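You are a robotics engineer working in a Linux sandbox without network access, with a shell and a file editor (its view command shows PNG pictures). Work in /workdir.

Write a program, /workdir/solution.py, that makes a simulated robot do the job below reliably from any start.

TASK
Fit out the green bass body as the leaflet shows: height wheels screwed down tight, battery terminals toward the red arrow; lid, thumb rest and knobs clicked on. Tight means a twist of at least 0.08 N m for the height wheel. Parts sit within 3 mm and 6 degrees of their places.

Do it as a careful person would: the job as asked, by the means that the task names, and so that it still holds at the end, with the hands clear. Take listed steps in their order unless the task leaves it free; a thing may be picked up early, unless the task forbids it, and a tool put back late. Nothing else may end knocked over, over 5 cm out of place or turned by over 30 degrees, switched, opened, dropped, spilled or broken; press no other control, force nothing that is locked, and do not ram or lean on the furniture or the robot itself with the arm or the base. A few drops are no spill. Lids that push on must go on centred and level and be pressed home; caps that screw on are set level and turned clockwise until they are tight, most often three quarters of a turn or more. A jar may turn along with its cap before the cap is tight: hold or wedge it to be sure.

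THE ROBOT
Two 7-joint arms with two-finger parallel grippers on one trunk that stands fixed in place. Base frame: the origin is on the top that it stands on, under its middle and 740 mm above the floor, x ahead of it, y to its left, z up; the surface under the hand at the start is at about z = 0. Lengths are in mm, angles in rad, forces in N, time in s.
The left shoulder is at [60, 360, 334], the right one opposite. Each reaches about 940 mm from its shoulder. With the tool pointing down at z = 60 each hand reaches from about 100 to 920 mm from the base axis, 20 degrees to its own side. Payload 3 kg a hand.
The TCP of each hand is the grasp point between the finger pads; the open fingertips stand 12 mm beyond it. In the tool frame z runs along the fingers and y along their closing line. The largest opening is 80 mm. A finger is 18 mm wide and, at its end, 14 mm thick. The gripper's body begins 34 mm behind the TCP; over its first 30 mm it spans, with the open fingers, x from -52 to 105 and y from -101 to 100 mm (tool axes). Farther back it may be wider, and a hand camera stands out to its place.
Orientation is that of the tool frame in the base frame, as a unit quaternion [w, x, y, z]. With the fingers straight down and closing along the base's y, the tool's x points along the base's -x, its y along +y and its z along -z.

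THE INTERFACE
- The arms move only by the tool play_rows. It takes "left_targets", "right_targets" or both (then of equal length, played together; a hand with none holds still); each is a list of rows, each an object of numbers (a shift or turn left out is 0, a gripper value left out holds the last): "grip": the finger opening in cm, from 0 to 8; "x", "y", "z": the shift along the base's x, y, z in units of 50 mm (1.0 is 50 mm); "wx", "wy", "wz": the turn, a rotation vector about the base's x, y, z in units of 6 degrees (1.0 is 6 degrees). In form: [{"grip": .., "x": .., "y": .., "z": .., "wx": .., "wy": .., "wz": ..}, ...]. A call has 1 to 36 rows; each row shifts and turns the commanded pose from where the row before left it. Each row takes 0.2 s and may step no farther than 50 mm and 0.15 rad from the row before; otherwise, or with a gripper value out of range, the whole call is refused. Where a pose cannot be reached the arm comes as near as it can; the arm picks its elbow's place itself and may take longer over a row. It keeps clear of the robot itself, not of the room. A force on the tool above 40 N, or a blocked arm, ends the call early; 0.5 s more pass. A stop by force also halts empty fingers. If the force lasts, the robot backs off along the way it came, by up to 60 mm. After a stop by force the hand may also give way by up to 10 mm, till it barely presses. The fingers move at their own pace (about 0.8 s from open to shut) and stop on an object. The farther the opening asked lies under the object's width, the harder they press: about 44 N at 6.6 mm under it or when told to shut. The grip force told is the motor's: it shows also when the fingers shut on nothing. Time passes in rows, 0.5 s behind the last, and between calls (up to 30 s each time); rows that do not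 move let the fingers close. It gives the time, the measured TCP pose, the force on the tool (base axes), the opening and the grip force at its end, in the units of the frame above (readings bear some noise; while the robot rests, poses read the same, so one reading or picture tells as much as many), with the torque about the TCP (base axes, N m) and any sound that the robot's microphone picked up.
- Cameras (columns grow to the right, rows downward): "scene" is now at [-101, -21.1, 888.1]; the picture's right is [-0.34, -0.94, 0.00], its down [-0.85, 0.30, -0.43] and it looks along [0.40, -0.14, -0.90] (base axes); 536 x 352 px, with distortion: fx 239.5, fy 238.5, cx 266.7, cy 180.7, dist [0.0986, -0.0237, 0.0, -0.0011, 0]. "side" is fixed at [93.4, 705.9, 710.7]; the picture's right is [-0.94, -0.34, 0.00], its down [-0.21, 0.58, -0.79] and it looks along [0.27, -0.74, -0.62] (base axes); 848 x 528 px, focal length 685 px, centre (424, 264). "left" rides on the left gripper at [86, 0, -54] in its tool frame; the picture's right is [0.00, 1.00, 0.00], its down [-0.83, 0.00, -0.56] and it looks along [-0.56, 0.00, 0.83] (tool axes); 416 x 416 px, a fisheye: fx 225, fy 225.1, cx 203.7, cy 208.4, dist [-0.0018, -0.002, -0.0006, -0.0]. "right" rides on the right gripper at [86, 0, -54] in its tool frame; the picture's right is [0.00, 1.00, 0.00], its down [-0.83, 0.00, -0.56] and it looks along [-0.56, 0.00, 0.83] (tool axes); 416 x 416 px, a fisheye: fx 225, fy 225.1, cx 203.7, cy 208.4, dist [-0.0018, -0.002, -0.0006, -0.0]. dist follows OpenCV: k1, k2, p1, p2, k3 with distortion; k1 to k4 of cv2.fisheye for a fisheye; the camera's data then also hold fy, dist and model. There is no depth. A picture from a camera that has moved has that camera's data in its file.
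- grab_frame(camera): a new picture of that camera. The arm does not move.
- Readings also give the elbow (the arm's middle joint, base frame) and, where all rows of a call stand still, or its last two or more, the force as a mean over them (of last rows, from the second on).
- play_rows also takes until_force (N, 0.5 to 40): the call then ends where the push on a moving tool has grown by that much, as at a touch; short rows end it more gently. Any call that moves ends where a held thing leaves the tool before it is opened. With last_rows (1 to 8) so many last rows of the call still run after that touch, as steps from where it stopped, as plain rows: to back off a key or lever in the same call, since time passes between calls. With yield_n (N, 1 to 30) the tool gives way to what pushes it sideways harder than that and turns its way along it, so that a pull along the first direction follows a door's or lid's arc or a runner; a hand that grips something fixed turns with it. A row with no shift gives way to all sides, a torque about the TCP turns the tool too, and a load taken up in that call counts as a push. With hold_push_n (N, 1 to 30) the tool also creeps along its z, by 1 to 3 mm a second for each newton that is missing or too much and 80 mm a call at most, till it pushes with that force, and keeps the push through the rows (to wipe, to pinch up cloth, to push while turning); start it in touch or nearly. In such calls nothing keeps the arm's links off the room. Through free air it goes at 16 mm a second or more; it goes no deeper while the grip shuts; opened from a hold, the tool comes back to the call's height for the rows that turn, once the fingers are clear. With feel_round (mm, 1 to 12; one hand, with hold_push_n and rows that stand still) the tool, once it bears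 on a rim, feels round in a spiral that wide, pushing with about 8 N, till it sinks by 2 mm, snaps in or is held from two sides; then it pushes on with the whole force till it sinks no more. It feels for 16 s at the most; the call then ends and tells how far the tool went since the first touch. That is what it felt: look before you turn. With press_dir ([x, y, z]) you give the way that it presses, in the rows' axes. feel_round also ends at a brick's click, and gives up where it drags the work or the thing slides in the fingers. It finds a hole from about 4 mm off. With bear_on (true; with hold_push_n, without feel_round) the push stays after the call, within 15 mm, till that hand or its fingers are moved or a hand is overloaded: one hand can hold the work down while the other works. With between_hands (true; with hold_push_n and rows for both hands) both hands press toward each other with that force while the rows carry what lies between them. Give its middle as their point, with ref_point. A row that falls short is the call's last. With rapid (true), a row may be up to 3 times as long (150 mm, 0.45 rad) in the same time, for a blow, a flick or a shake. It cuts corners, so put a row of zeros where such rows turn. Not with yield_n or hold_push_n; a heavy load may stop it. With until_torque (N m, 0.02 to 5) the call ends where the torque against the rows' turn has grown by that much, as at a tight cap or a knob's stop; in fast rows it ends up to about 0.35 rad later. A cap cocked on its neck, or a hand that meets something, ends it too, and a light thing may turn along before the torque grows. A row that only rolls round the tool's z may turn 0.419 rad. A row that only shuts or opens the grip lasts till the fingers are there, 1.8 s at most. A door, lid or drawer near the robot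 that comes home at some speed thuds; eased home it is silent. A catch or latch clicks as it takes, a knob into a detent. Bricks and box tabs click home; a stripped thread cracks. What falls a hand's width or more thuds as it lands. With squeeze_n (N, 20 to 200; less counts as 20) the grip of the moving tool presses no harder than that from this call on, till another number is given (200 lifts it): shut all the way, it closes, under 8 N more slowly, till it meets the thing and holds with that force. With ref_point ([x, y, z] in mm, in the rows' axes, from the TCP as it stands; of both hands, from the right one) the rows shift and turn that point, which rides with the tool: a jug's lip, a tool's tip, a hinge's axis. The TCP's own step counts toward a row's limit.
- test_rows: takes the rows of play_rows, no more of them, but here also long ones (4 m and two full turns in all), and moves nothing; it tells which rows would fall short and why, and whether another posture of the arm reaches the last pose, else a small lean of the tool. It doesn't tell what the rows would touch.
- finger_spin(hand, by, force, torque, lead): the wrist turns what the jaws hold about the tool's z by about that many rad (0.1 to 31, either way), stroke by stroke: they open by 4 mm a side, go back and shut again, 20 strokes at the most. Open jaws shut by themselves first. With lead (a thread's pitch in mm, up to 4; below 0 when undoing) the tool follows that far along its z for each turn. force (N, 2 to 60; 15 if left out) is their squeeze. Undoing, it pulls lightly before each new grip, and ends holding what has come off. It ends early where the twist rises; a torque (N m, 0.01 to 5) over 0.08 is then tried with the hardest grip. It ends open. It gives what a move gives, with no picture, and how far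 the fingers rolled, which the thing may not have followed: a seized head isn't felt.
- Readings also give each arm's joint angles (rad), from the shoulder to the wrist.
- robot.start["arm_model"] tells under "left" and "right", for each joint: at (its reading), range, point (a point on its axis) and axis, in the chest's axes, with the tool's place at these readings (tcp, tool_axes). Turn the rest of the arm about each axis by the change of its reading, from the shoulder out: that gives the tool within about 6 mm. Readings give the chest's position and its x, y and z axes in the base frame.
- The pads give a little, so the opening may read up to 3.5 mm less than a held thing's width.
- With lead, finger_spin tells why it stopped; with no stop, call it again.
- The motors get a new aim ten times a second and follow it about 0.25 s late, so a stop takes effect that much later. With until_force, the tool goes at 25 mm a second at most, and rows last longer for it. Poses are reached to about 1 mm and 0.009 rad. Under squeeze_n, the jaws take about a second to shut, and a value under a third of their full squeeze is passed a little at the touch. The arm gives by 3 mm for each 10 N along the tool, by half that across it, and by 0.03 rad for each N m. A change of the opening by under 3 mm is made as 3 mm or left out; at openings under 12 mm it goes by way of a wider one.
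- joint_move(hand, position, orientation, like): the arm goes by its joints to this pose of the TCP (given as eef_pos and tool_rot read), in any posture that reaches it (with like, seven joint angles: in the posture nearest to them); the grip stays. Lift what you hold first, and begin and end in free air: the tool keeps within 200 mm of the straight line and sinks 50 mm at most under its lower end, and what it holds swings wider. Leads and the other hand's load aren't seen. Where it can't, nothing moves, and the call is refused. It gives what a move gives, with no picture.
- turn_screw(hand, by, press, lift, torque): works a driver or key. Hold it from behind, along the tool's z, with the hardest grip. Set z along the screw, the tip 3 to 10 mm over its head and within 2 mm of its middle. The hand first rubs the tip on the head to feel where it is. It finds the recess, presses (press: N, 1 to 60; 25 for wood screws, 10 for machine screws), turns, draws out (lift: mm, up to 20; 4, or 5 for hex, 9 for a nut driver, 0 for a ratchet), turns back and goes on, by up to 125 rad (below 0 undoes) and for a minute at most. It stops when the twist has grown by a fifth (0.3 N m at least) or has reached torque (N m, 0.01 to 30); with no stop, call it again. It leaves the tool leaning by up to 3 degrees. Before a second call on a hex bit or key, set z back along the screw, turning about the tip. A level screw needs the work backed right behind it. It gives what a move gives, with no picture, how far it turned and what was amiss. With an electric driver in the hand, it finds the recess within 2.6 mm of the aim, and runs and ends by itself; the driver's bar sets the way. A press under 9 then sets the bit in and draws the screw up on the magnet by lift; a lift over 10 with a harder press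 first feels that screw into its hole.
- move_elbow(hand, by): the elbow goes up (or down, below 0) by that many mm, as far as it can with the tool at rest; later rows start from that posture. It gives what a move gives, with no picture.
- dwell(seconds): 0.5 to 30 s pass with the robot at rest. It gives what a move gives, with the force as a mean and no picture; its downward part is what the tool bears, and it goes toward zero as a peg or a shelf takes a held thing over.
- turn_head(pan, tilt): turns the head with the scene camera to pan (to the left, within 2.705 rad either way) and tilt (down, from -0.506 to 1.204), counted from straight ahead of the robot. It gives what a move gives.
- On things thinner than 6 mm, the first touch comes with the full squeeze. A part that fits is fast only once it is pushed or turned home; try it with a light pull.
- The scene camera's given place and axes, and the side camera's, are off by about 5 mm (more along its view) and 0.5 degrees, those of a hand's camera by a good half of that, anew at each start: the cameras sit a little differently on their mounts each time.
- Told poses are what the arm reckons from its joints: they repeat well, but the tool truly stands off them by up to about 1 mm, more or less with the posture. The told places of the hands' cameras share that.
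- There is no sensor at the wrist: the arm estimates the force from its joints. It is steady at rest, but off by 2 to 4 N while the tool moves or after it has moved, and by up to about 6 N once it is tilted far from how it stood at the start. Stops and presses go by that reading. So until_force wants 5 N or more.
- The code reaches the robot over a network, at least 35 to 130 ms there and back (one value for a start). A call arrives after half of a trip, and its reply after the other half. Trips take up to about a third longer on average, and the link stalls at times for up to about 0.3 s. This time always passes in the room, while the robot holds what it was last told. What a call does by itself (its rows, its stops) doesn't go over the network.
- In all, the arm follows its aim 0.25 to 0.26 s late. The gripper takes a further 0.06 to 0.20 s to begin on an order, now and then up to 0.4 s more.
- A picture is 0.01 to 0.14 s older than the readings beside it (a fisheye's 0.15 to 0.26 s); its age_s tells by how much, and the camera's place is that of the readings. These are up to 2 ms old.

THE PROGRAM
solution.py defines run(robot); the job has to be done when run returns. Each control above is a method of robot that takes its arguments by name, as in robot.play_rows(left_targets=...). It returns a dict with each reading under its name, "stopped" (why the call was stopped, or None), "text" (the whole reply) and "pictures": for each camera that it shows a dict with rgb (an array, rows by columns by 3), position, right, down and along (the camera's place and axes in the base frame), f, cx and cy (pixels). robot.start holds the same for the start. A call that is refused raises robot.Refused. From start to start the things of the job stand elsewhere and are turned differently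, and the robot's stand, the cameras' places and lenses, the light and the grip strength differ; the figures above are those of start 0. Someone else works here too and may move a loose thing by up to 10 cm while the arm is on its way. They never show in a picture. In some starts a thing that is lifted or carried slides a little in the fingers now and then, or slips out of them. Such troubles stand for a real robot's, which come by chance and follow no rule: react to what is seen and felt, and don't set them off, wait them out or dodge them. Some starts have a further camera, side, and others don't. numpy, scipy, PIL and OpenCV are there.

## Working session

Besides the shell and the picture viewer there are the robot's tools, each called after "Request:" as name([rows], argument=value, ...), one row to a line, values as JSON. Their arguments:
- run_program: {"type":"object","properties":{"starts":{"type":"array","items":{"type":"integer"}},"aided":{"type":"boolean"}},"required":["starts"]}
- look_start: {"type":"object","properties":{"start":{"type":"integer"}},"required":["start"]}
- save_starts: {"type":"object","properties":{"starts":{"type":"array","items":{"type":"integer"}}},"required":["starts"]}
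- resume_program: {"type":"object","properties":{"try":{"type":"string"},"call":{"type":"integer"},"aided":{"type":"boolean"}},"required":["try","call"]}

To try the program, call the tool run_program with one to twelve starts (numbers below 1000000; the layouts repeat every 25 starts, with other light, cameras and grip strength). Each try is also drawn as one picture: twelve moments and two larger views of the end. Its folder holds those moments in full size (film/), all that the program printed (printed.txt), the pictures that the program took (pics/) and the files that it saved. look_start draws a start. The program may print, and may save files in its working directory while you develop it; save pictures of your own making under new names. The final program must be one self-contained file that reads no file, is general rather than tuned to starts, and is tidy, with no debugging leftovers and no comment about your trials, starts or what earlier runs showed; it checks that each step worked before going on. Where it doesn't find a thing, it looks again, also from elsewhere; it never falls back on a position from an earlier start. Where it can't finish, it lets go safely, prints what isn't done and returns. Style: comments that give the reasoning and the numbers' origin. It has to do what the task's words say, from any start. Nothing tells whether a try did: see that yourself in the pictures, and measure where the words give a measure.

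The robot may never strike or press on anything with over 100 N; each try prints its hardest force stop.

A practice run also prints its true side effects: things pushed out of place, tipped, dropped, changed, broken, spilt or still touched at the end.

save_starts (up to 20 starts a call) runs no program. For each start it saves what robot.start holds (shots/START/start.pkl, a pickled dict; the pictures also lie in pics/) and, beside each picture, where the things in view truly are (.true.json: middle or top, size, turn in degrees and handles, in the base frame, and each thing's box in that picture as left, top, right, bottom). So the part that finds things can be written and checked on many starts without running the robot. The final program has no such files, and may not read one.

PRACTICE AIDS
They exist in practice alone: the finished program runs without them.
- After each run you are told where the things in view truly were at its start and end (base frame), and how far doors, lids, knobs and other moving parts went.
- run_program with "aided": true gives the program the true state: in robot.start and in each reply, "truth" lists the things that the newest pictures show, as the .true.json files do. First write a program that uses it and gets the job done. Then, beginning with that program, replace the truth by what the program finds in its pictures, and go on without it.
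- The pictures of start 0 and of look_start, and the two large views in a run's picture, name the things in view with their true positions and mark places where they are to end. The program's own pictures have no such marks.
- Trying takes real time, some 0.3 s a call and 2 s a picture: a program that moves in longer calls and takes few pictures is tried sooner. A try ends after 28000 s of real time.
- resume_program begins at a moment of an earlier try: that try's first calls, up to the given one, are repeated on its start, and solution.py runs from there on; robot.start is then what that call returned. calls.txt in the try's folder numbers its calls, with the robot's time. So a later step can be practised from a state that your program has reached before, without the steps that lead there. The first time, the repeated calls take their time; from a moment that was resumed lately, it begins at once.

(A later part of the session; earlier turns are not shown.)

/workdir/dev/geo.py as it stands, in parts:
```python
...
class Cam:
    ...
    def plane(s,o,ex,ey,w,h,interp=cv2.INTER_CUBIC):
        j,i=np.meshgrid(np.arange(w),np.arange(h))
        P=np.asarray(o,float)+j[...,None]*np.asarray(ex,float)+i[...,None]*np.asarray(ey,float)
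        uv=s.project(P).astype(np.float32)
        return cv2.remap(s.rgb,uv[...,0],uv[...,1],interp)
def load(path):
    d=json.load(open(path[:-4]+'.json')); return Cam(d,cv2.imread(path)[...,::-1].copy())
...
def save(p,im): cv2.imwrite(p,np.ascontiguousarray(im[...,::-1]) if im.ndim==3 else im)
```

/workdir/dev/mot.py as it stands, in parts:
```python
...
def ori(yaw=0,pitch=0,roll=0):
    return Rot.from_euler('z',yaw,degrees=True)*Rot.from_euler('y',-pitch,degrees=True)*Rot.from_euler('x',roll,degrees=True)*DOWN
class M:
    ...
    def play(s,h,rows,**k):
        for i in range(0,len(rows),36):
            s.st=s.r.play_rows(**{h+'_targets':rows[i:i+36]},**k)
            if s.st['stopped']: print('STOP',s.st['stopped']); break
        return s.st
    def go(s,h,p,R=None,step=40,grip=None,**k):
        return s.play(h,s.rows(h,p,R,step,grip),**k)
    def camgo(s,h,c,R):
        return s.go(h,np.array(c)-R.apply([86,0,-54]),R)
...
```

View /tmp/a.png

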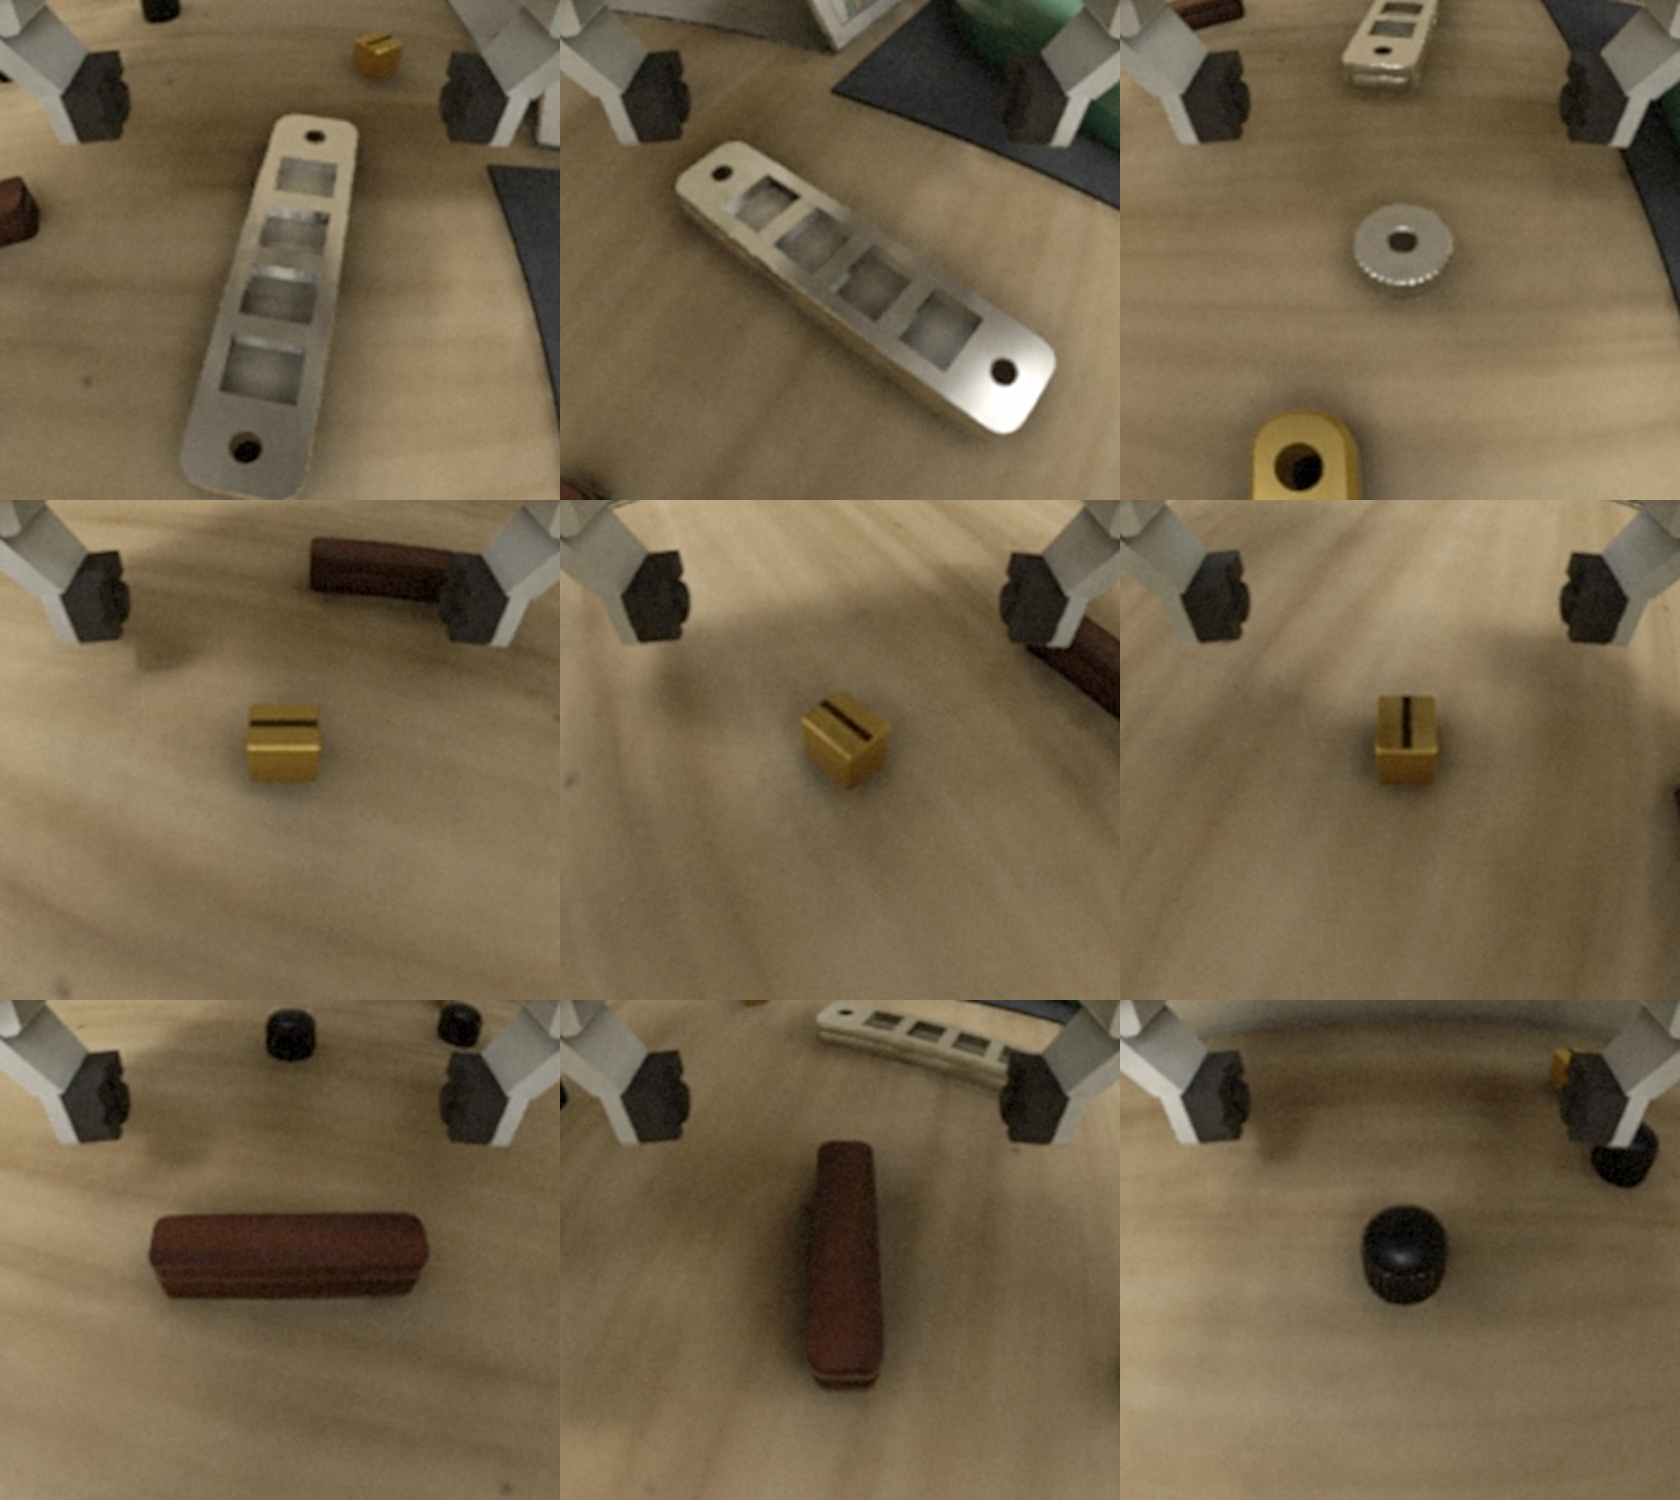

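View /tmp/b.png

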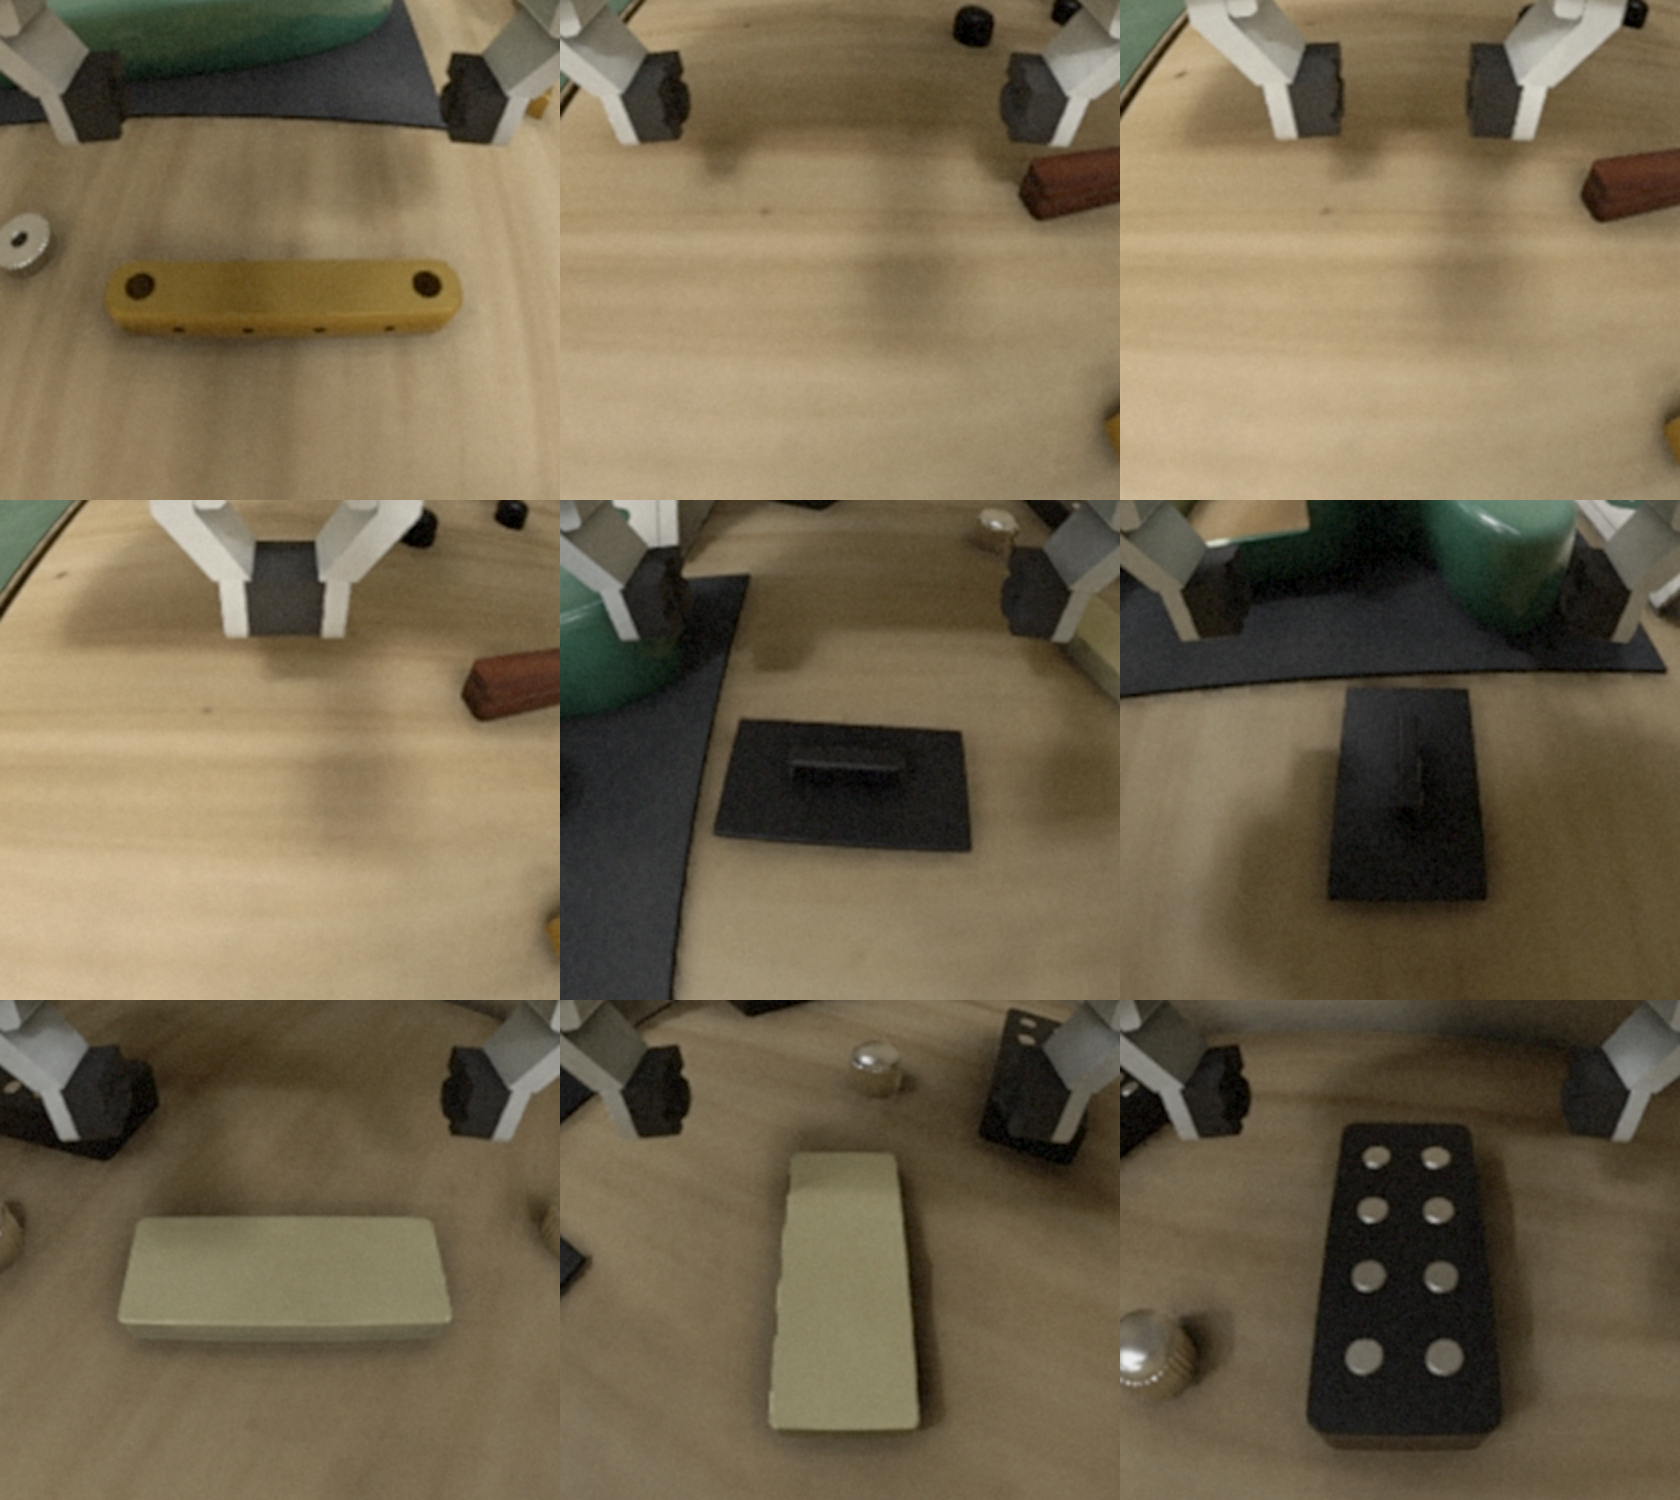

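View /workdir/runs/004_start1/film.png

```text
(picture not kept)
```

```bash
cd /workdir/dev; ls -la --time-style=full-iso ../runs/004_start1 ../runs/004_start1/film; python3 -c "
from geo import *
import glob
fs=sorted(glob.glob('../runs/003_start1/pics/*right.png'))[-6:]
cs=[load(f) for f in fs]
for z in (40,43,46,49):
    ims=[c.plane([520,130,z],[0,-1,0],[-1,0,0],520,380).astype(float) for c in cs]
    g=[i[...,0]-i[...,1] for i in ims]
    print(z,[np.corrcoef(g[0][130:250,150:350].ravel(),g[k][130:250,150:350].ravel())[0,1].round(3) for k in range(1,6)])
im=cs[0].plane([520,130,45],[0,-1/3,0],[-1/3,0,0],520*3,380*3)
save('/tmp/a.png',im)
"
```

```text
../runs/004_start1:
total 1424
drwxr-xr-x 4 agent agent    4096 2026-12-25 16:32:17.117254539 +0000 .
drwxr-xr-x 5 agent agent    4096 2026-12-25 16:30:18.673250877 +0000 ..
-rw-r--r-- 1 agent agent    1622 1970-01-01 00:00:00.000000000 +0000 calls.txt
drwxr-xr-x 2 agent agent    4096 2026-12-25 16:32:17.097254539 +0000 film
-rw-r--r-- 1 agent agent 1423883 1970-01-01 00:00:00.000000000 +0000 film.png
drwxr-xr-x 2 agent agent    4096 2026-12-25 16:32:09.138393779 +0000 pics
-rw-r--r-- 1 agent agent    5940 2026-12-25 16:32:09.393279257 +0000 printed.txt
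-rw-r--r-- 1 agent agent    1778 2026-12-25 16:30:18.678729474 +0000 solution.py

../runs/004_start1/film:
total 2908
drwxr-xr-x 2 agent agent   4096 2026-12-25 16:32:17.097254539 +0000 .
drwxr-xr-x 4 agent agent   4096 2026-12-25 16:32:17.117254539 +0000 ..
-rw-r--r-- 1 agent agent 270119 1970-01-01 00:00:00.000000000 +0000 00_0s.png
-rw-r--r-- 1 agent agent 249871 1970-01-01 00:00:00.000000000 +0000 01_11s.png
-rw-r--r-- 1 agent agent 250203 1970-01-01 00:00:00.000000000 +0000 02_16s.png
-rw-r--r-- 1 agent agent 244465 1970-01-01 00:00:00.000000000 +0000 03_29s.png
-rw-r--r-- 1 agent agent 241921 1970-01-01 00:00:00.000000000 +0000 04_40s.png
-rw-r--r-- 1 agent agent 241557 1970-01-01 00:00:00.000000000 +0000 05_46s.png
-rw-r--r-- 1 agent agent 241042 1970-01-01 00:00:00.000000000 +0000 06_57s.png
-rw-r--r-- 1 agent agent 241047 1970-01-01 00:00:00.000000000 +0000 07_63s.png
-rw-r--r-- 1 agent agent 241603 1970-01-01 00:00:00.000000000 +0000 08_75s.png
-rw-r--r-- 1 agent agent 236791 1970-01-01 00:00:00.000000000 +0000 09_87s.png
-rw-r--r-- 1 agent agent 235338 1970-01-01 00:00:00.000000000 +0000 10_92s.png
-rw-r--r-- 1 agent agent 254645 1970-01-01 00:00:00.000000000 +0000 11_103s.png
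40 [np.float64(0.797), np.float64(0.894), np.float64(0.975), np.float64(0.916), np.float64(0.878)]
43 [np.float64(0.796), np.float64(0.902), np.float64(0.982), np.float64(0.937), np.float64(0.922)]
46 [np.float64(0.725), np.float64(0.797), np.float64(0.98), np.float64(0.919), np.float64(0.876)]
49 [np.float64(0.63), np.float64(0.65), np.float64(0.97), np.float64(0.867), np.float64(0.772)]
```

View /tmp/a.png

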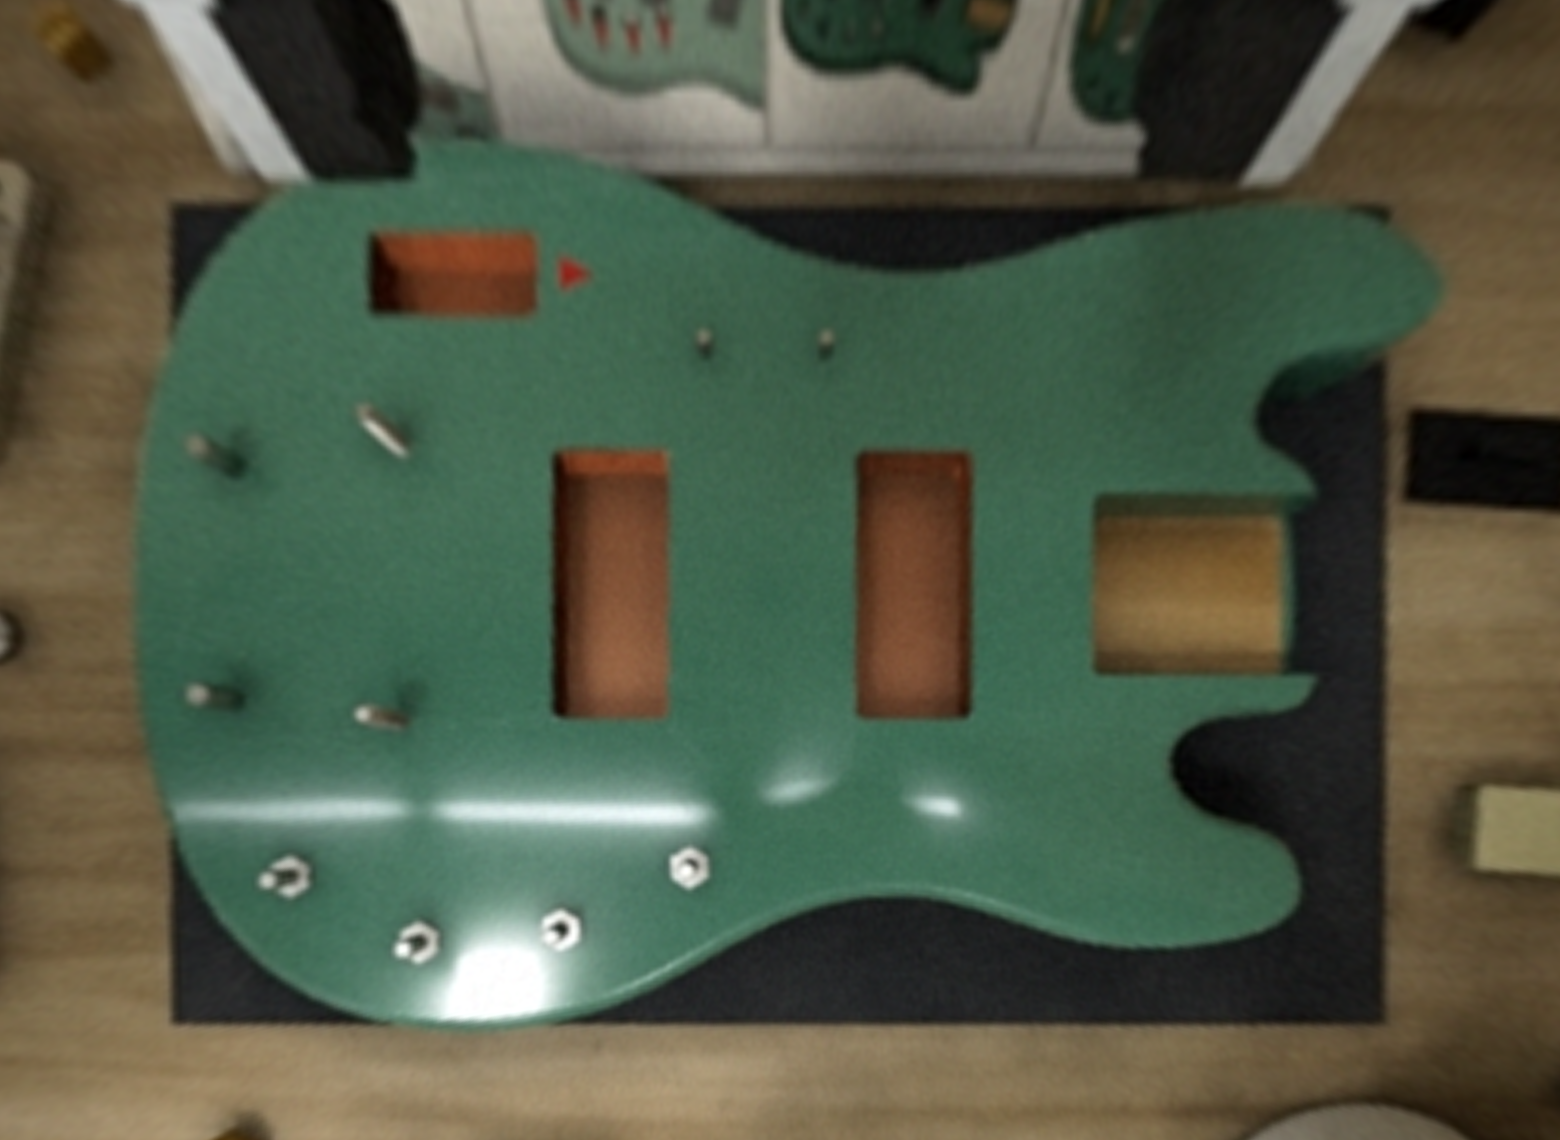

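```bash
cd /workdir/dev; cat > rough.py <<'E'
from geo import *
def body_rough(cam):
    im=cam.plane([100,-500,43],[0,2,0],[2,0,0],500,240,cv2.INTER_LINEAR).astype(np.float32)+5
    q=(im[...,0]-im[...,1])/(im[...,0]+im[...,1])
    q=np.clip(q,-.2,.3)
    best=(-1,)
    for yaw in np.arange(-20,20.1,1):
        X,Y=np.meshgrid(np.arange(-70,71)*2.,np.arange(-80,81)*2.,indexing='ij')
        c,s=np.cos(np.radians(yaw)),np.sin(np.radians(yaw))
        x,y=c*X+s*Y,-s*X+c*Y
        T=np.full(X.shape,-.2,np.float32)
        for cx,cy,a,b in [(0,51,45,19.5),(0,-51,45,19.5),(104,104,14,28)]:
            T[(abs(x-cx)<a)&(abs(y-cy)<b)]=.3
        Mk=((abs(x)<70)&(abs(y)<95)|((abs(x-104)<24)&(abs(y-104)<38))).astype(np.float32)
        Tz=(T-(T*Mk).sum()/Mk.sum())*Mk
        r=cv2.matchTemplate(q,cv2.GaussianBlur(Tz,(0,0),1),cv2.TM_CCORR)
        _,v,_,l=cv2.minMaxLoc(r)
        if v>best[0]: best=(v,100+2*(l[1]+70),-500+2*(l[0]+80),yaw)
    return best
if __name__=='__main__':
    for s in range(12):
        print(s,body_rough(load(f'../shots/{s}/pics/000_scene.png')))
E
python3 rough.py; cd ..; cat > solution.py <<'E'
import sys,os,time,pickle
sys.path.insert(0,'/workdir/dev')
import numpy as np
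from mot import *
from rough import *
def run(robot):
    m=M(robot); t0=time.time(); print('t0',t0)
    _,bx,by,byaw=body_rough(Cam(robot.start['pictures']['scene']))
    print(bx,by,byaw)
    log=[]
    def pic(h,tag):
        m.play(h,[{}]); r=m.pic(h); log.append((h,tag,{k:v for k,v in m.st.items() if k!='pictures'},r['pictures'][h]))
    h='right' if by<0 else 'left'; o='left' if by<0 else 'right'; sg=1 if o=='left' else -1
    m.go(o,[420,sg*480,330],ori())
    m.go(h,[bx,by,300],ori())
    def look(X,Y,yaw,dist,pitch=0):
        R=ori(yaw,pitch); a=R.apply([-.2,0,.98]); c=np.array([bx+X,by+Y,43])-a*dist
        m.camgo(h,c,R); pic(h,'body')
    for yaw in (0,-60,-100,60,100):
        look(-10,20,yaw,190)
    look(0,0,0,220,-15)
    for X,Y in [(-110,135),(-105,45),(-40,150),(40,150),(70,90),(60,0),(0,0),(0,-80)]:
        look(X-15,Y,0,110)
    for X,Y,yaw in [(70,40,-90),(0,150,-90),(-105,100,-90),(0,0,-90),(0,150,90),(60,100,90),(-100,90,90)]:
        look(X,Y,yaw,130)
    m.go(h,[bx,by-10,120],ori(0))
    for g in (80,60,40,20,0):
        m.play(h,[{'grip':g/10}]); pic(h,'finger')
    def touch(X,Y,z0,z1):
        m.go(h,[bx+X,by+Y,z0+30],ori(0)); m.go(h,[bx+X,by+Y,z0],ori(0))
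        s=m.go(h,[bx+X,by+Y,z1],ori(0),step=1,until_force=5)
        print('touch',X,Y,s[h+'_eef_pos'],s[h+'_wrist_force'],s['time_s'])
    touch(0,0,62,45)
    for k in range(4):
        s=m.play(h,[{'z':-1/50},{},{}]); print(s[h+'_eef_pos'],s[h+'_wrist_force'])
    m.go(h,[bx,by,90],ori(0))
    touch(0,51,45,20)
    m.go(h,[bx,by+51,100],ori(0))
    touch(45,121,88,65)
    touch(-40,178,80,55)
    touch(-95,24,80,55)
    touch(79,19,72,50)
    m.go(h,[bx,by,200],ori(0),grip=80)
    pickle.dump(log,open('log.pkl','wb'))
    print('t1',time.time()-t0)
E
```

```text
0 (272.098876953125, 334, -176, np.float64(-1.0))
1 (268.13421630859375, 332, -128, np.float64(-1.0))
2 (258.3033142089844, 380, 78, np.float64(-1.0))
3 (280.55340576171875, 344, -174, np.float64(-1.0))
4 (274.5231018066406, 286, -134, np.float64(-1.0))
5 (272.06903076171875, 370, 84, np.float64(1.0))
6 (266.553955078125, 382, 78, np.float64(-1.0))
7 (256.3655090332031, 318, -172, np.float64(1.0))
8 (252.76004028320312, 380, -128, np.float64(-1.0))
9 (279.5901794433594, 374, 74, np.float64(-1.0))
10 (274.4759826660156, 334, -174, np.float64(-1.0))
11 (247.48304748535156, 270, -122, np.float64(-1.0))
```

Request:
run_program(starts=[1,2])

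```text
start 1: the program ran to its end; ended at 116 s after 106 calls; force stops 1, the hardest at 40 N; side effects: none; picture: runs/005_start1/film.png
truly, at the start (base frame, mm): pickup pad middle [239.0, -439.0, 6.0], turned -4.0 degrees; soapbar pickup middle [598.0, -404.0, 10.0], turned -120.0 degrees; pickup pad middle [434.0, -517.0, 6.0], turned -62.0 degrees; soapbar pickup middle [557.0, -544.0, 10.0], turned 97.0 degrees; bridge bar middle [441.0, 179.0, 6.0], turned 79.0 degrees; saddle middle [644.0, 250.0, 8.0], turned -163.0 degrees; saddle middle [544.0, 142.0, 8.0], turned 128.0 degrees; saddle middle [113.0, 83.0, 8.0], turned -119.0 degrees; saddle middle [369.0, 303.0, 8.0], turned 109.0 degrees; tailpiece middle [226.0, 195.0, 7.0], turned -86.0 degrees; nine-volt battery middle [143.0, -466.0, 9.0], turned 141.0 degrees; height wheel middle [63.0, -55.0, 4.0], turned 109.0 degrees; height wheel middle [317.0, 180.0, 4.0], turned 73.0 degrees; battery lid middle [386.0, -410.0, 7.0], turned 86.0 degrees; wooden thumb rest middle [455.0, 289.0, 8.0], turned -75.0 degrees; black knurled knob middle [560.0, 315.0, 9.0], turned 101.0 degrees
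truly, at the end (base frame, mm): pickup pad middle [239.0, -439.0, 6.0], turned -4.0 degrees; soapbar pickup middle [598.0, -404.0, 10.0], turned -120.0 degrees; pickup pad middle [434.0, -517.0, 6.0], turned -62.0 degrees; soapbar pickup middle [557.0, -544.0, 10.0], turned 97.0 degrees; bridge bar middle [441.0, 179.0, 6.0], turned 79.0 degrees; saddle middle [644.0, 250.0, 8.0], turned -163.0 degrees; saddle middle [544.0, 142.0, 8.0], turned 128.0 degrees; saddle middle [113.0, 83.0, 8.0], turned -119.0 degrees; saddle middle [369.0, 303.0, 8.0], turned 109.0 degrees; tailpiece middle [226.0, 195.0, 7.0], turned -86.0 degrees; nine-volt battery middle [143.0, -466.0, 9.0], turned 141.0 degrees; height wheel middle [63.0, -55.0, 4.0], turned 109.0 degrees; height wheel middle [317.0, 180.0, 4.0], turned 73.0 degrees; battery lid middle [386.0, -410.0, 7.0], turned 86.0 degrees; wooden thumb rest middle [455.0, 289.0, 8.0], turned -75.0 degrees; black knurled knob middle [560.0, 315.0, 9.0], turned 101.0 degrees
t0 1798216573.6881087
332 -128 -1.0
STOP stopped in row 6 (right hand): the force on the tool changed by as much as was asked; the commanded pose now lies on the row's line, as far along as the tool got
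touch 0 0 [331.4, -127.4, 57.5] [2.1, -1.2, 1.7] 83.1
[331.4, -127.4, 57.5] [1.1, -1.5, 5.1]
[331.5, -127.4, 57.5] [-1.1, -2.7, 9.9]
[331.5, -127.4, 57.5] [-1.7, -3.5, 14.2]
[331.5, -127.4, 57.5] [-2.5, -4.3, 19.1]
STOP stopped in row 9 (right hand): the force on the tool changed by as much as was asked; the commanded pose now lies on the row's line, as far along as the tool got
touch 0 51 [332.7, -77.2, 38.6] [0.8, -0.3, 1.1] 93.2
STOP stopped in row 11 (right hand): the force on the tool changed by as much as was asked; the commanded pose now lies on the row's line, as far along as the tool got
touch 45 121 [377.6, -7.0, 80.6] [1.2, -0.2, -0.2] 99.1
STOP stopped in row 10 (right hand): the force on the tool changed by as much as was asked; the commanded pose now lies on the row's line, as far along as the tool got
touch -40 178 [291.6, 49.7, 73.4] [2.5, -1.5, 1.4] 103.6
STOP stopped in row 11 (right hand): the force on the tool passed its limit at 40 N (the readings are from after the stop); the commanded pose is now the measured one
touch -95 24 [237.4, -103.8, 70.6] [0.6, -1.1, -0.6] 109.4
STOP stopped in row 9 (right hand): the force on the tool changed by as much as was asked; the commanded pose now lies on the row's line, as far along as the tool got
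touch 79 19 [410.4, -109.2, 65.5] [1.9, -1.8, 0.9] 114.3
t1 133.90473198890686

start 2: the program ran to its end; ended at 206 s after 118 calls; force stops 1, the hardest at 40 N; side effects: none; picture: runs/005_start2/film.png
truly, at the start (base frame, mm): pickup pad middle [510.0, -354.0, 6.0], turned 111.0 degrees; soapbar pickup middle [240.0, -315.0, 10.0], turned 63.0 degrees; pickup pad middle [264.0, -218.0, 6.0], turned -83.0 degrees; soapbar pickup middle [671.0, -286.0, 10.0], turned -10.0 degrees; bridge bar middle [346.0, 437.0, 6.0], turned 77.0 degrees; saddle middle [449.0, 531.0, 8.0], turned -124.0 degrees; saddle middle [471.0, 428.0, 8.0], turned -174.0 degrees; saddle middle [507.0, 500.0, 8.0], turned 36.0 degrees; saddle middle [341.0, 551.0, 8.0], turned -64.0 degrees; tailpiece middle [119.0, 195.0, 7.0], turned -145.0 degrees; nine-volt battery middle [466.0, -231.0, 9.0], turned 41.0 degrees; height wheel middle [640.0, 370.0, 4.0], turned 167.0 degrees; height wheel middle [588.0, 386.0, 4.0], turned 116.0 degrees; battery lid middle [123.0, -186.0, 7.0], turned -14.0 degrees; wooden thumb rest middle [691.0, 384.0, 8.0], turned 82.0 degrees; black knurled knob middle [414.0, 620.0, 9.0], turned 76.0 degrees
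truly, at the end (base frame, mm): pickup pad middle [510.0, -354.0, 6.0], turned 111.0 degrees; soapbar pickup middle [240.0, -315.0, 10.0], turned 63.0 degrees; pickup pad middle [264.0, -218.0, 6.0], turned -83.0 degrees; soapbar pickup middle [671.0, -286.0, 10.0], turned -10.0 degrees; bridge bar middle [346.0, 437.0, 6.0], turned 77.0 degrees; saddle middle [449.0, 531.0, 8.0], turned -124.0 degrees; saddle middle [471.0, 428.0, 8.0], turned -174.0 degrees; saddle middle [507.0, 500.0, 8.0], turned 36.0 degrees; saddle middle [341.0, 551.0, 8.0], turned -64.0 degrees; tailpiece middle [119.0, 195.0, 7.0], turned -145.0 degrees; nine-volt battery middle [466.0, -231.0, 9.0], turned 41.0 degrees; height wheel middle [640.0, 370.0, 4.0], turned 167.0 degrees; height wheel middle [588.0, 386.0, 4.0], turned 116.0 degrees; battery lid middle [123.0, -186.0, 7.0], turned -14.0 degrees; wooden thumb rest middle [691.0, 384.0, 8.0], turned 82.0 degrees; black knurled knob middle [414.0, 620.0, 9.0], turned 76.0 degrees
t0 1798216574.1226168
380 78 -1.0
STOP stopped in row 14 (right hand): the force on the tool passed its limit at 40 N (the readings are from after the stop); the commanded pose is now the measured one
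touch 0 0 [312.3, 176.9, 109.7] [-0.8, 0.2, -0.5] 109.4
[312.3, 176.7, 108.5] [-0.2, 0.4, -0.6]
[312.1, 176.9, 107.6] [0.1, -0.1, -0.8]
[312.3, 176.8, 106.5] [-0.7, -1.1, -0.7]
[312.3, 176.9, 105.4] [-0.7, -1.6, 0.1]
touch 0 51 [313.3, 176.3, 105.5] [1.3, -1.2, -1.0] 142.1
touch 45 121 [313.3, 176.3, 105.5] [1.3, -1.1, -0.9] 170.7
touch -40 178 [313.3, 176.3, 105.4] [1.4, -1.3, -1.8] 193.6
STOP stopped in row 12 (left hand): the force on the tool changed by as much as was asked; the commanded pose now lies on the row's line, as far along as the tool got
touch -95 24 [284.7, 102.7, 70.7] [1.3, -0.7, -1.0] 200.1
STOP stopped in row 8 (left hand): the force on the tool changed by as much as was asked; the commanded pose now lies on the row's line, as far along as the tool got
touch 79 19 [458.9, 95.8, 66.0] [0.9, 1.8, -0.9] 204.6
t1 202.74708533287048
```

View /workdir/runs/005_start2/film.png

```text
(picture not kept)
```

```bash
cd /workdir/dev; head -30 ../runs/005_start2/calls.txt | tr '\n' ';'; python3 -c "
import pickle,numpy as np
for s in (1,2):
  for h,tag,st,p in pickle.load(open(f'../runs/005_start{s}/log.pkl','rb')):
    print(h,tag,st['time_s'],st[h+'_eef_pos'],st[h+'_joint angles'],st[h+'_elbow'])
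  print(st['text'])
"
```

```text
1 3.6 s play_rows;2 6.5 s play_rows;3 7.9 s play_rows;4 8.6 s play_rows;5 8.7 s grab_frame;6 10.8 s play_rows;7 11.5 s play_rows;8 11.6 s grab_frame;9 13.1 s play_rows;10 13.9 s play_rows;11 13.9 s grab_frame;12 18.4 s play_rows;13 19.2 s play_rows;14 19.2 s grab_frame;15 20.8 s play_rows;16 21.5 s play_rows;17 21.6 s grab_frame;18 24.7 s play_rows;19 25.5 s play_rows;20 25.5 s grab_frame;21 27.2 s play_rows;22 28.0 s play_rows;23 28.0 s grab_frame;24 29.2 s play_rows;25 29.9 s play_rows;26 30.0 s grab_frame;27 31.5 s play_rows;28 32.2 s play_rows;29 32.3 s grab_frame;30 33.6 s play_rows;right body 6.5 [369.8, -108.4, 175.0] [0.398, -0.162, 0.298, 2.721, 0.087, 0.578, 0.62] [75.2, -327.3, 659.0]
right body 9.8 [345.4, -149.2, 174.7] [0.278, -0.305, 0.405, 2.854, 0.222, 0.581, 1.525] [28.9, -335.0, 658.0]
right body 12.4 [313.9, -154.8, 175.3] [0.091, -0.468, 0.709, 2.922, 0.506, 0.646, 2.073] [-31.1, -315.0, 644.0]
right body 18.0 [346.3, -66.7, 175.2] [0.37, -0.138, 0.443, 2.683, 0.099, 0.59, -0.319] [76.1, -316.0, 656.9]
right body 20.5 [313.7, -60.5, 175.6] [0.496, -0.188, 0.394, 2.74, 0.134, 0.579, -0.97] [58.9, -324.9, 658.9]
right body 24.7 [413.6, -128.4, 188.4] [0.223, -0.028, 0.312, 2.477, 0.182, 0.923, 0.4] [121.9, -319.9, 651.8]
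right body 27.7 [270.6, 7.5, 96.4] [0.536, 0.161, 0.473, 2.646, -0.208, 0.36, 1.204] [145.9, -265.0, 634.1]
right body 29.9 [275.8, -83.2, 96.8] [0.429, -0.012, 0.483, 2.875, 0.012, 0.281, 0.902] [107.0, -295.9, 651.2]
right body 32.2 [341.5, 21.9, 97.2] [0.487, 0.265, 0.414, 2.478, -0.251, 0.431, 1.115] [181.8, -258.1, 619.0]
right body 34.2 [421.2, 22.3, 96.5] [0.429, 0.37, 0.36, 2.302, -0.265, 0.504, 1.0] [217.0, -256.1, 601.0]
right body 36.3 [451.0, -38.1, 97.7] [0.323, 0.325, 0.342, 2.368, -0.239, 0.482, 0.859] [216.9, -279.3, 608.9]
right body 38.4 [441.4, -128.2, 96.2] [0.183, 0.197, 0.333, 2.576, -0.173, 0.382, 0.668] [191.1, -308.0, 629.0]
right body 40.4 [381.2, -128.0, 96.6] [0.215, 0.091, 0.387, 2.737, -0.108, 0.319, 0.709] [156.0, -307.1, 642.0]
right body 42.6 [380.1, -208.0, 96.6] [0.115, -0.003, 0.328, 2.866, -0.009, 0.281, 0.454] [134.0, -325.1, 650.2]
right body 48.6 [402.1, -148.1, 115.7] [-0.998, -0.585, 1.717, 2.639, 1.031, 0.688, 1.403] [28.9, -160.9, 591.1]
right body 51.1 [332.0, -37.9, 116.6] [-0.749, -0.651, 1.754, 2.571, 1.061, 0.757, 1.712] [-34.0, -162.1, 576.0]
right body 53.3 [227.2, -88.5, 116.7] [-0.157, -0.665, 1.473, 2.878, 1.157, 0.73, 1.813] [-113.0, -249.2, 588.0]
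right body 55.8 [331.7, -188.3, 116.5] [-0.588, -0.531, 1.421, 2.889, 1.049, 0.614, 1.422] [-19.0, -209.1, 613.0]
right body 61.9 [332.1, 83.4, 115.9] [-1.356, -0.394, 2.41, 2.309, 0.482, 0.585, -0.888] [76.2, -174.0, 601.9]
right body 63.9 [391.5, 32.2, 116.5] [-1.482, -0.38, 2.389, 2.334, 0.482, 0.576, -1.042] [101.1, -182.9, 605.2]
right body 66.4 [232.1, 21.6, 116.6] [-1.073, -0.11, 2.26, 2.662, 0.216, 0.424, -0.579] [75.1, -253.2, 642.0]
right finger 71.2 [331.7, -137.7, 120.1] [-1.527, 0.176, 2.11, 2.868, -0.408, 0.393, 0.972] [130.9, -370.9, 653.2]
right finger 73.3 [331.7, -137.7, 120.1] [-1.527, 0.176, 2.11, 2.868, -0.408, 0.393, 0.972] [130.9, -370.9, 653.2]
right finger 75.3 [331.7, -137.7, 120.1] [-1.527, 0.176, 2.11, 2.868, -0.407, 0.393, 0.972] [131.0, -370.1, 653.0]
right finger 77.2 [331.7, -137.7, 120.0] [-1.525, 0.176, 2.11, 2.868, -0.407, 0.393, 0.972] [131.0, -370.1, 653.0]
right finger 79.2 [331.7, -137.7, 120.0] [-1.525, 0.176, 2.11, 2.868, -0.407, 0.393, 0.972] [131.0, -370.1, 653.0]
time_s: 79.2
left_eef_pos: [419.9, 479.9, 329.9]
left_tool_rot: [0.0, 0.0, 1.0, 0.0]
left_wrist_force: [-1.5, 1.0, 0.7]
left_mean force: [-1.53, 1.09, 0.73]
left_wrist_torque: [-0.05, -0.26, 0.07]
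left_gripper_width: 80.0
left_grasp_force: 0.1
left_joint angles: [-0.124, -0.527, -0.185, 2.59, -0.105, 1.073, -0.234]
left_elbow: [-30.0, 364.1, 647.9]
right_eef_pos: [331.7, -137.7, 120.0]
right_tool_rot: [0.001, 0.001, 1.0, 0.0]
right_wrist_force: [1.8, -0.6, 0.9]
right_mean force: [1.79, -0.59, 0.82]
right_wrist_torque: [0.16, 0.25, 0.09]
right_gripper_width: 0.0
right_grasp_force: 24.9
right_joint angles: [-1.525, 0.176, 2.11, 2.868, -0.407, 0.393, 0.972]
right_elbow: [131.0, -370.1, 653.0]
right joints allow a turn about the tool's z of: [1.222, -5.236]
chest position: [0.0, -0.0, 333.9]
chest axes: [[1.0, 0.0, 0.0], [0.0, 1.0, 0.0], [0.0, 0.0, 1.0]]
head pan, tilt: [-0.166, 1.122]
left body 8.6 [418.4, 97.4, 175.2] [-0.305, -0.063, 0.948, 2.58, 0.091, 0.595, 0.565] [107.1, 304.9, 651.9]
left body 11.5 [393.8, 57.0, 174.8] [-0.185, -0.03, 0.925, 2.557, 0.045, 0.602, -0.344] [112.0, 302.8, 651.1]
left body 13.9 [362.6, 50.2, 175.4] [-0.075, -0.099, 0.888, 2.608, 0.131, 0.604, -1.044] [85.0, 298.0, 654.1]
left body 19.2 [394.1, 140.7, 175.3] [-0.553, -0.375, 1.215, 2.686, 0.579, 0.681, 1.215] [24.9, 247.1, 639.0]
left body 21.5 [362.4, 144.9, 175.2] [-0.496, -0.579, 1.239, 2.751, 0.817, 0.787, 1.784] [-34.9, 220.0, 613.1]
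left body 25.5 [461.7, 79.0, 188.0] [-0.599, 0.387, 1.192, 2.243, -0.253, 0.99, 0.773] [225.1, 380.0, 615.0]
left body 28.0 [319.3, 212.5, 97.3] [-1.714, 0.223, 2.016, 2.997, -0.702, 0.314, 0.986] [129.0, 405.7, 650.0]
left body 29.9 [323.8, 123.0, 96.7] [-1.115, 0.01, 1.838, 2.864, -0.03, 0.281, 0.75] [123.1, 308.0, 649.9]
left body 32.2 [389.2, 228.0, 96.5] [-1.236, 0.061, 1.56, 2.864, -0.225, 0.278, 0.538] [144.0, 352.0, 649.1]
left body 34.3 [468.6, 228.6, 96.8] [-0.724, 0.283, 0.939, 2.601, -0.56, 0.436, 0.709] [205.1, 400.1, 624.0]
left body 36.2 [499.2, 166.9, 97.1] [-0.503, 0.398, 0.841, 2.433, -0.63, 0.517, 0.867] [240.8, 389.9, 604.2]
left body 38.3 [488.8, 78.0, 96.8] [-0.279, 0.478, 0.806, 2.314, -0.642, 0.581, 1.026] [265.1, 357.0, 588.0]
left body 40.0 [429.6, 78.8, 96.9] [-0.328, 0.379, 0.89, 2.482, -0.632, 0.501, 1.096] [237.0, 351.9, 608.9]
left body 42.0 [428.7, -2.6, 96.9] [-0.091, 0.494, 0.817, 2.299, -0.665, 0.597, 1.241] [264.0, 317.9, 586.0]
left body 45.7 [451.0, 57.9, 115.8] [-0.548, 0.597, 1.145, 2.36, -0.887, 0.717, -0.304] [275.0, 403.2, 575.9]
left body 48.0 [378.7, 167.5, 116.2] [-1.175, 0.436, 1.536, 2.747, -0.906, 0.569, -0.391] [189.2, 454.0, 619.1]
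left body 49.9 [275.6, 118.3, 116.1] [-1.189, 0.417, 1.794, 2.897, -0.902, 0.527, -0.119] [176.0, 433.1, 630.1]
left body 52.0 [379.7, 17.6, 117.3] [-0.394, 0.459, 1.133, 2.457, -0.763, 0.62, -0.211] [247.0, 357.2, 602.0]
left body 57.9 [380.0, 289.5, 117.1] [-0.833, -0.337, 1.257, 2.906, 0.78, 0.463, 1.255] [64.0, 247.9, 641.0]
left body 59.7 [439.5, 237.5, 116.3] [-1.316, -0.264, 1.745, 2.7, 0.604, 0.469, 1.459] [114.1, 246.1, 634.8]
left body 64.0 [282.2, 227.3, 116.4] [-0.447, -1.433, 1.585, 3.032, 1.567, 1.435, 1.237] [-186.9, 150.0, 376.0]
left finger 66.9 [305.0, 188.4, 116.8] [-0.539, -1.442, 1.59, 2.904, 1.557, 1.442, 0.878] [-167.1, 128.2, 373.1]
left finger 68.6 [305.0, 188.4, 116.8] [-0.539, -1.442, 1.592, 2.904, 1.557, 1.442, 0.878] [-167.1, 128.2, 373.1]
left finger 70.5 [305.0, 188.4, 116.8] [-0.539, -1.442, 1.592, 2.904, 1.557, 1.442, 0.878] [-167.1, 128.2, 373.1]
left finger 72.3 [305.0, 188.4, 116.7] [-0.539, -1.442, 1.592, 2.904, 1.557, 1.442, 0.878] [-167.1, 128.2, 373.1]
left finger 74.4 [305.0, 188.4, 116.7] [-0.539, -1.442, 1.592, 2.904, 1.557, 1.442, 0.878] [-167.1, 128.2, 373.1]
time_s: 74.4
left_eef_pos: [305.0, 188.4, 116.7]
left_tool_rot: [0.0, -0.555, 0.832, 0.002]
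left_wrist_force: [2.2, 0.6, -0.7]
left_mean force: [2.27, 0.63, -0.66]
left_wrist_torque: [-0.17, 0.47, -0.13]
left_gripper_width: 0.0
left_grasp_force: 34.1
left_joint angles: [-0.539, -1.442, 1.592, 2.904, 1.557, 1.442, 0.878]
left_elbow: [-167.1, 128.2, 373.1]
right_eef_pos: [425.2, -449.5, 329.8]
right_tool_rot: [0.001, -0.004, 1.0, 0.004]
right_wrist_force: [-0.7, 0.5, 0.5]
right_mean force: [-0.75, 0.44, 0.51]
right_wrist_torque: [-0.09, -0.21, 0.07]
right_gripper_width: 80.0
right_grasp_force: 0.0
right_joint angles: [0.19, -0.576, -0.401, 2.595, -0.232, 1.096, -0.054]
right_elbow: [-39.9, -411.9, 640.1]
left joints allow a turn about the tool's z of: [4.538, -1.047]
chest position: [-0.0, -0.1, 334.1]
chest axes: [[1.0, 0.0, 0.0], [0.0, 1.0, 0.0], [0.0, 0.0, 1.0]]
head pan, tilt: [0.155, 1.091]
stops so far: 1, the hardest at 40 N
```

```bash
cd /workdir/dev; cat > /tmp/m.py <<'E'
import sys; sys.path.insert(0,'/workdir/dev')
from rough import *
out=[]
for s in range(12):
    c=load(f'../shots/{s}/pics/000_scene.png')
    _,bx,by,_=body_rough(c)
    k=3.
    im=c.plane([bx+480,by+800,0],[0,-k,0],[-k,0,0],int(1560/k),int(1050/k)).copy()
    def px(X,Y): return (int((800-Y)/k),int((480-X)/k))
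    for X in (400,200,0,-200,-400): cv2.line(im,px(X,800),px(X,-800),(255,0,0) if X==400 else (0,0,255),1) if X in(400,200) else 0
    for Y in (600,-600): cv2.line(im,px(480,Y),px(-600,Y),(255,0,0),1)
    cv2.putText(im,f'{s} {bx} {by}',(5,15),0,.5,(255,255,0))
    out.append(im)
save('/tmp/a.png',np.vstack([np.hstack(out[i*3:i*3+3]) for i in range(4)]))
import json
A=[]
for s in range(12):
    _,bx,by,_=body_rough(load(f'../shots/{s}/pics/000_scene.png'))
    for t in json.load(open(f'../shots/{s}/pics/000_scene.true.json'))['things']: A.append((t['centre'][0]-bx,t['centre'][1]-by))
A=np.array(A); print(A.min(0),A.max(0)); print(A[abs(A[:,1])<260])
E
python3 /tmp/m.py
```

```text
[-285. -502.] [343. 542.]
[[-219.  211.]
 [-269.   73.]
 [-261.  117.]
 [-222.  251.]
 [ -66.  249.]
 [-216.  156.]
 [  98.  255.]
 [ 200.  242.]
 [-273.  -85.]
 [-228. -176.]
 [-285.  -42.]
 [ 195.  236.]
 [ 290.  238.]]
```

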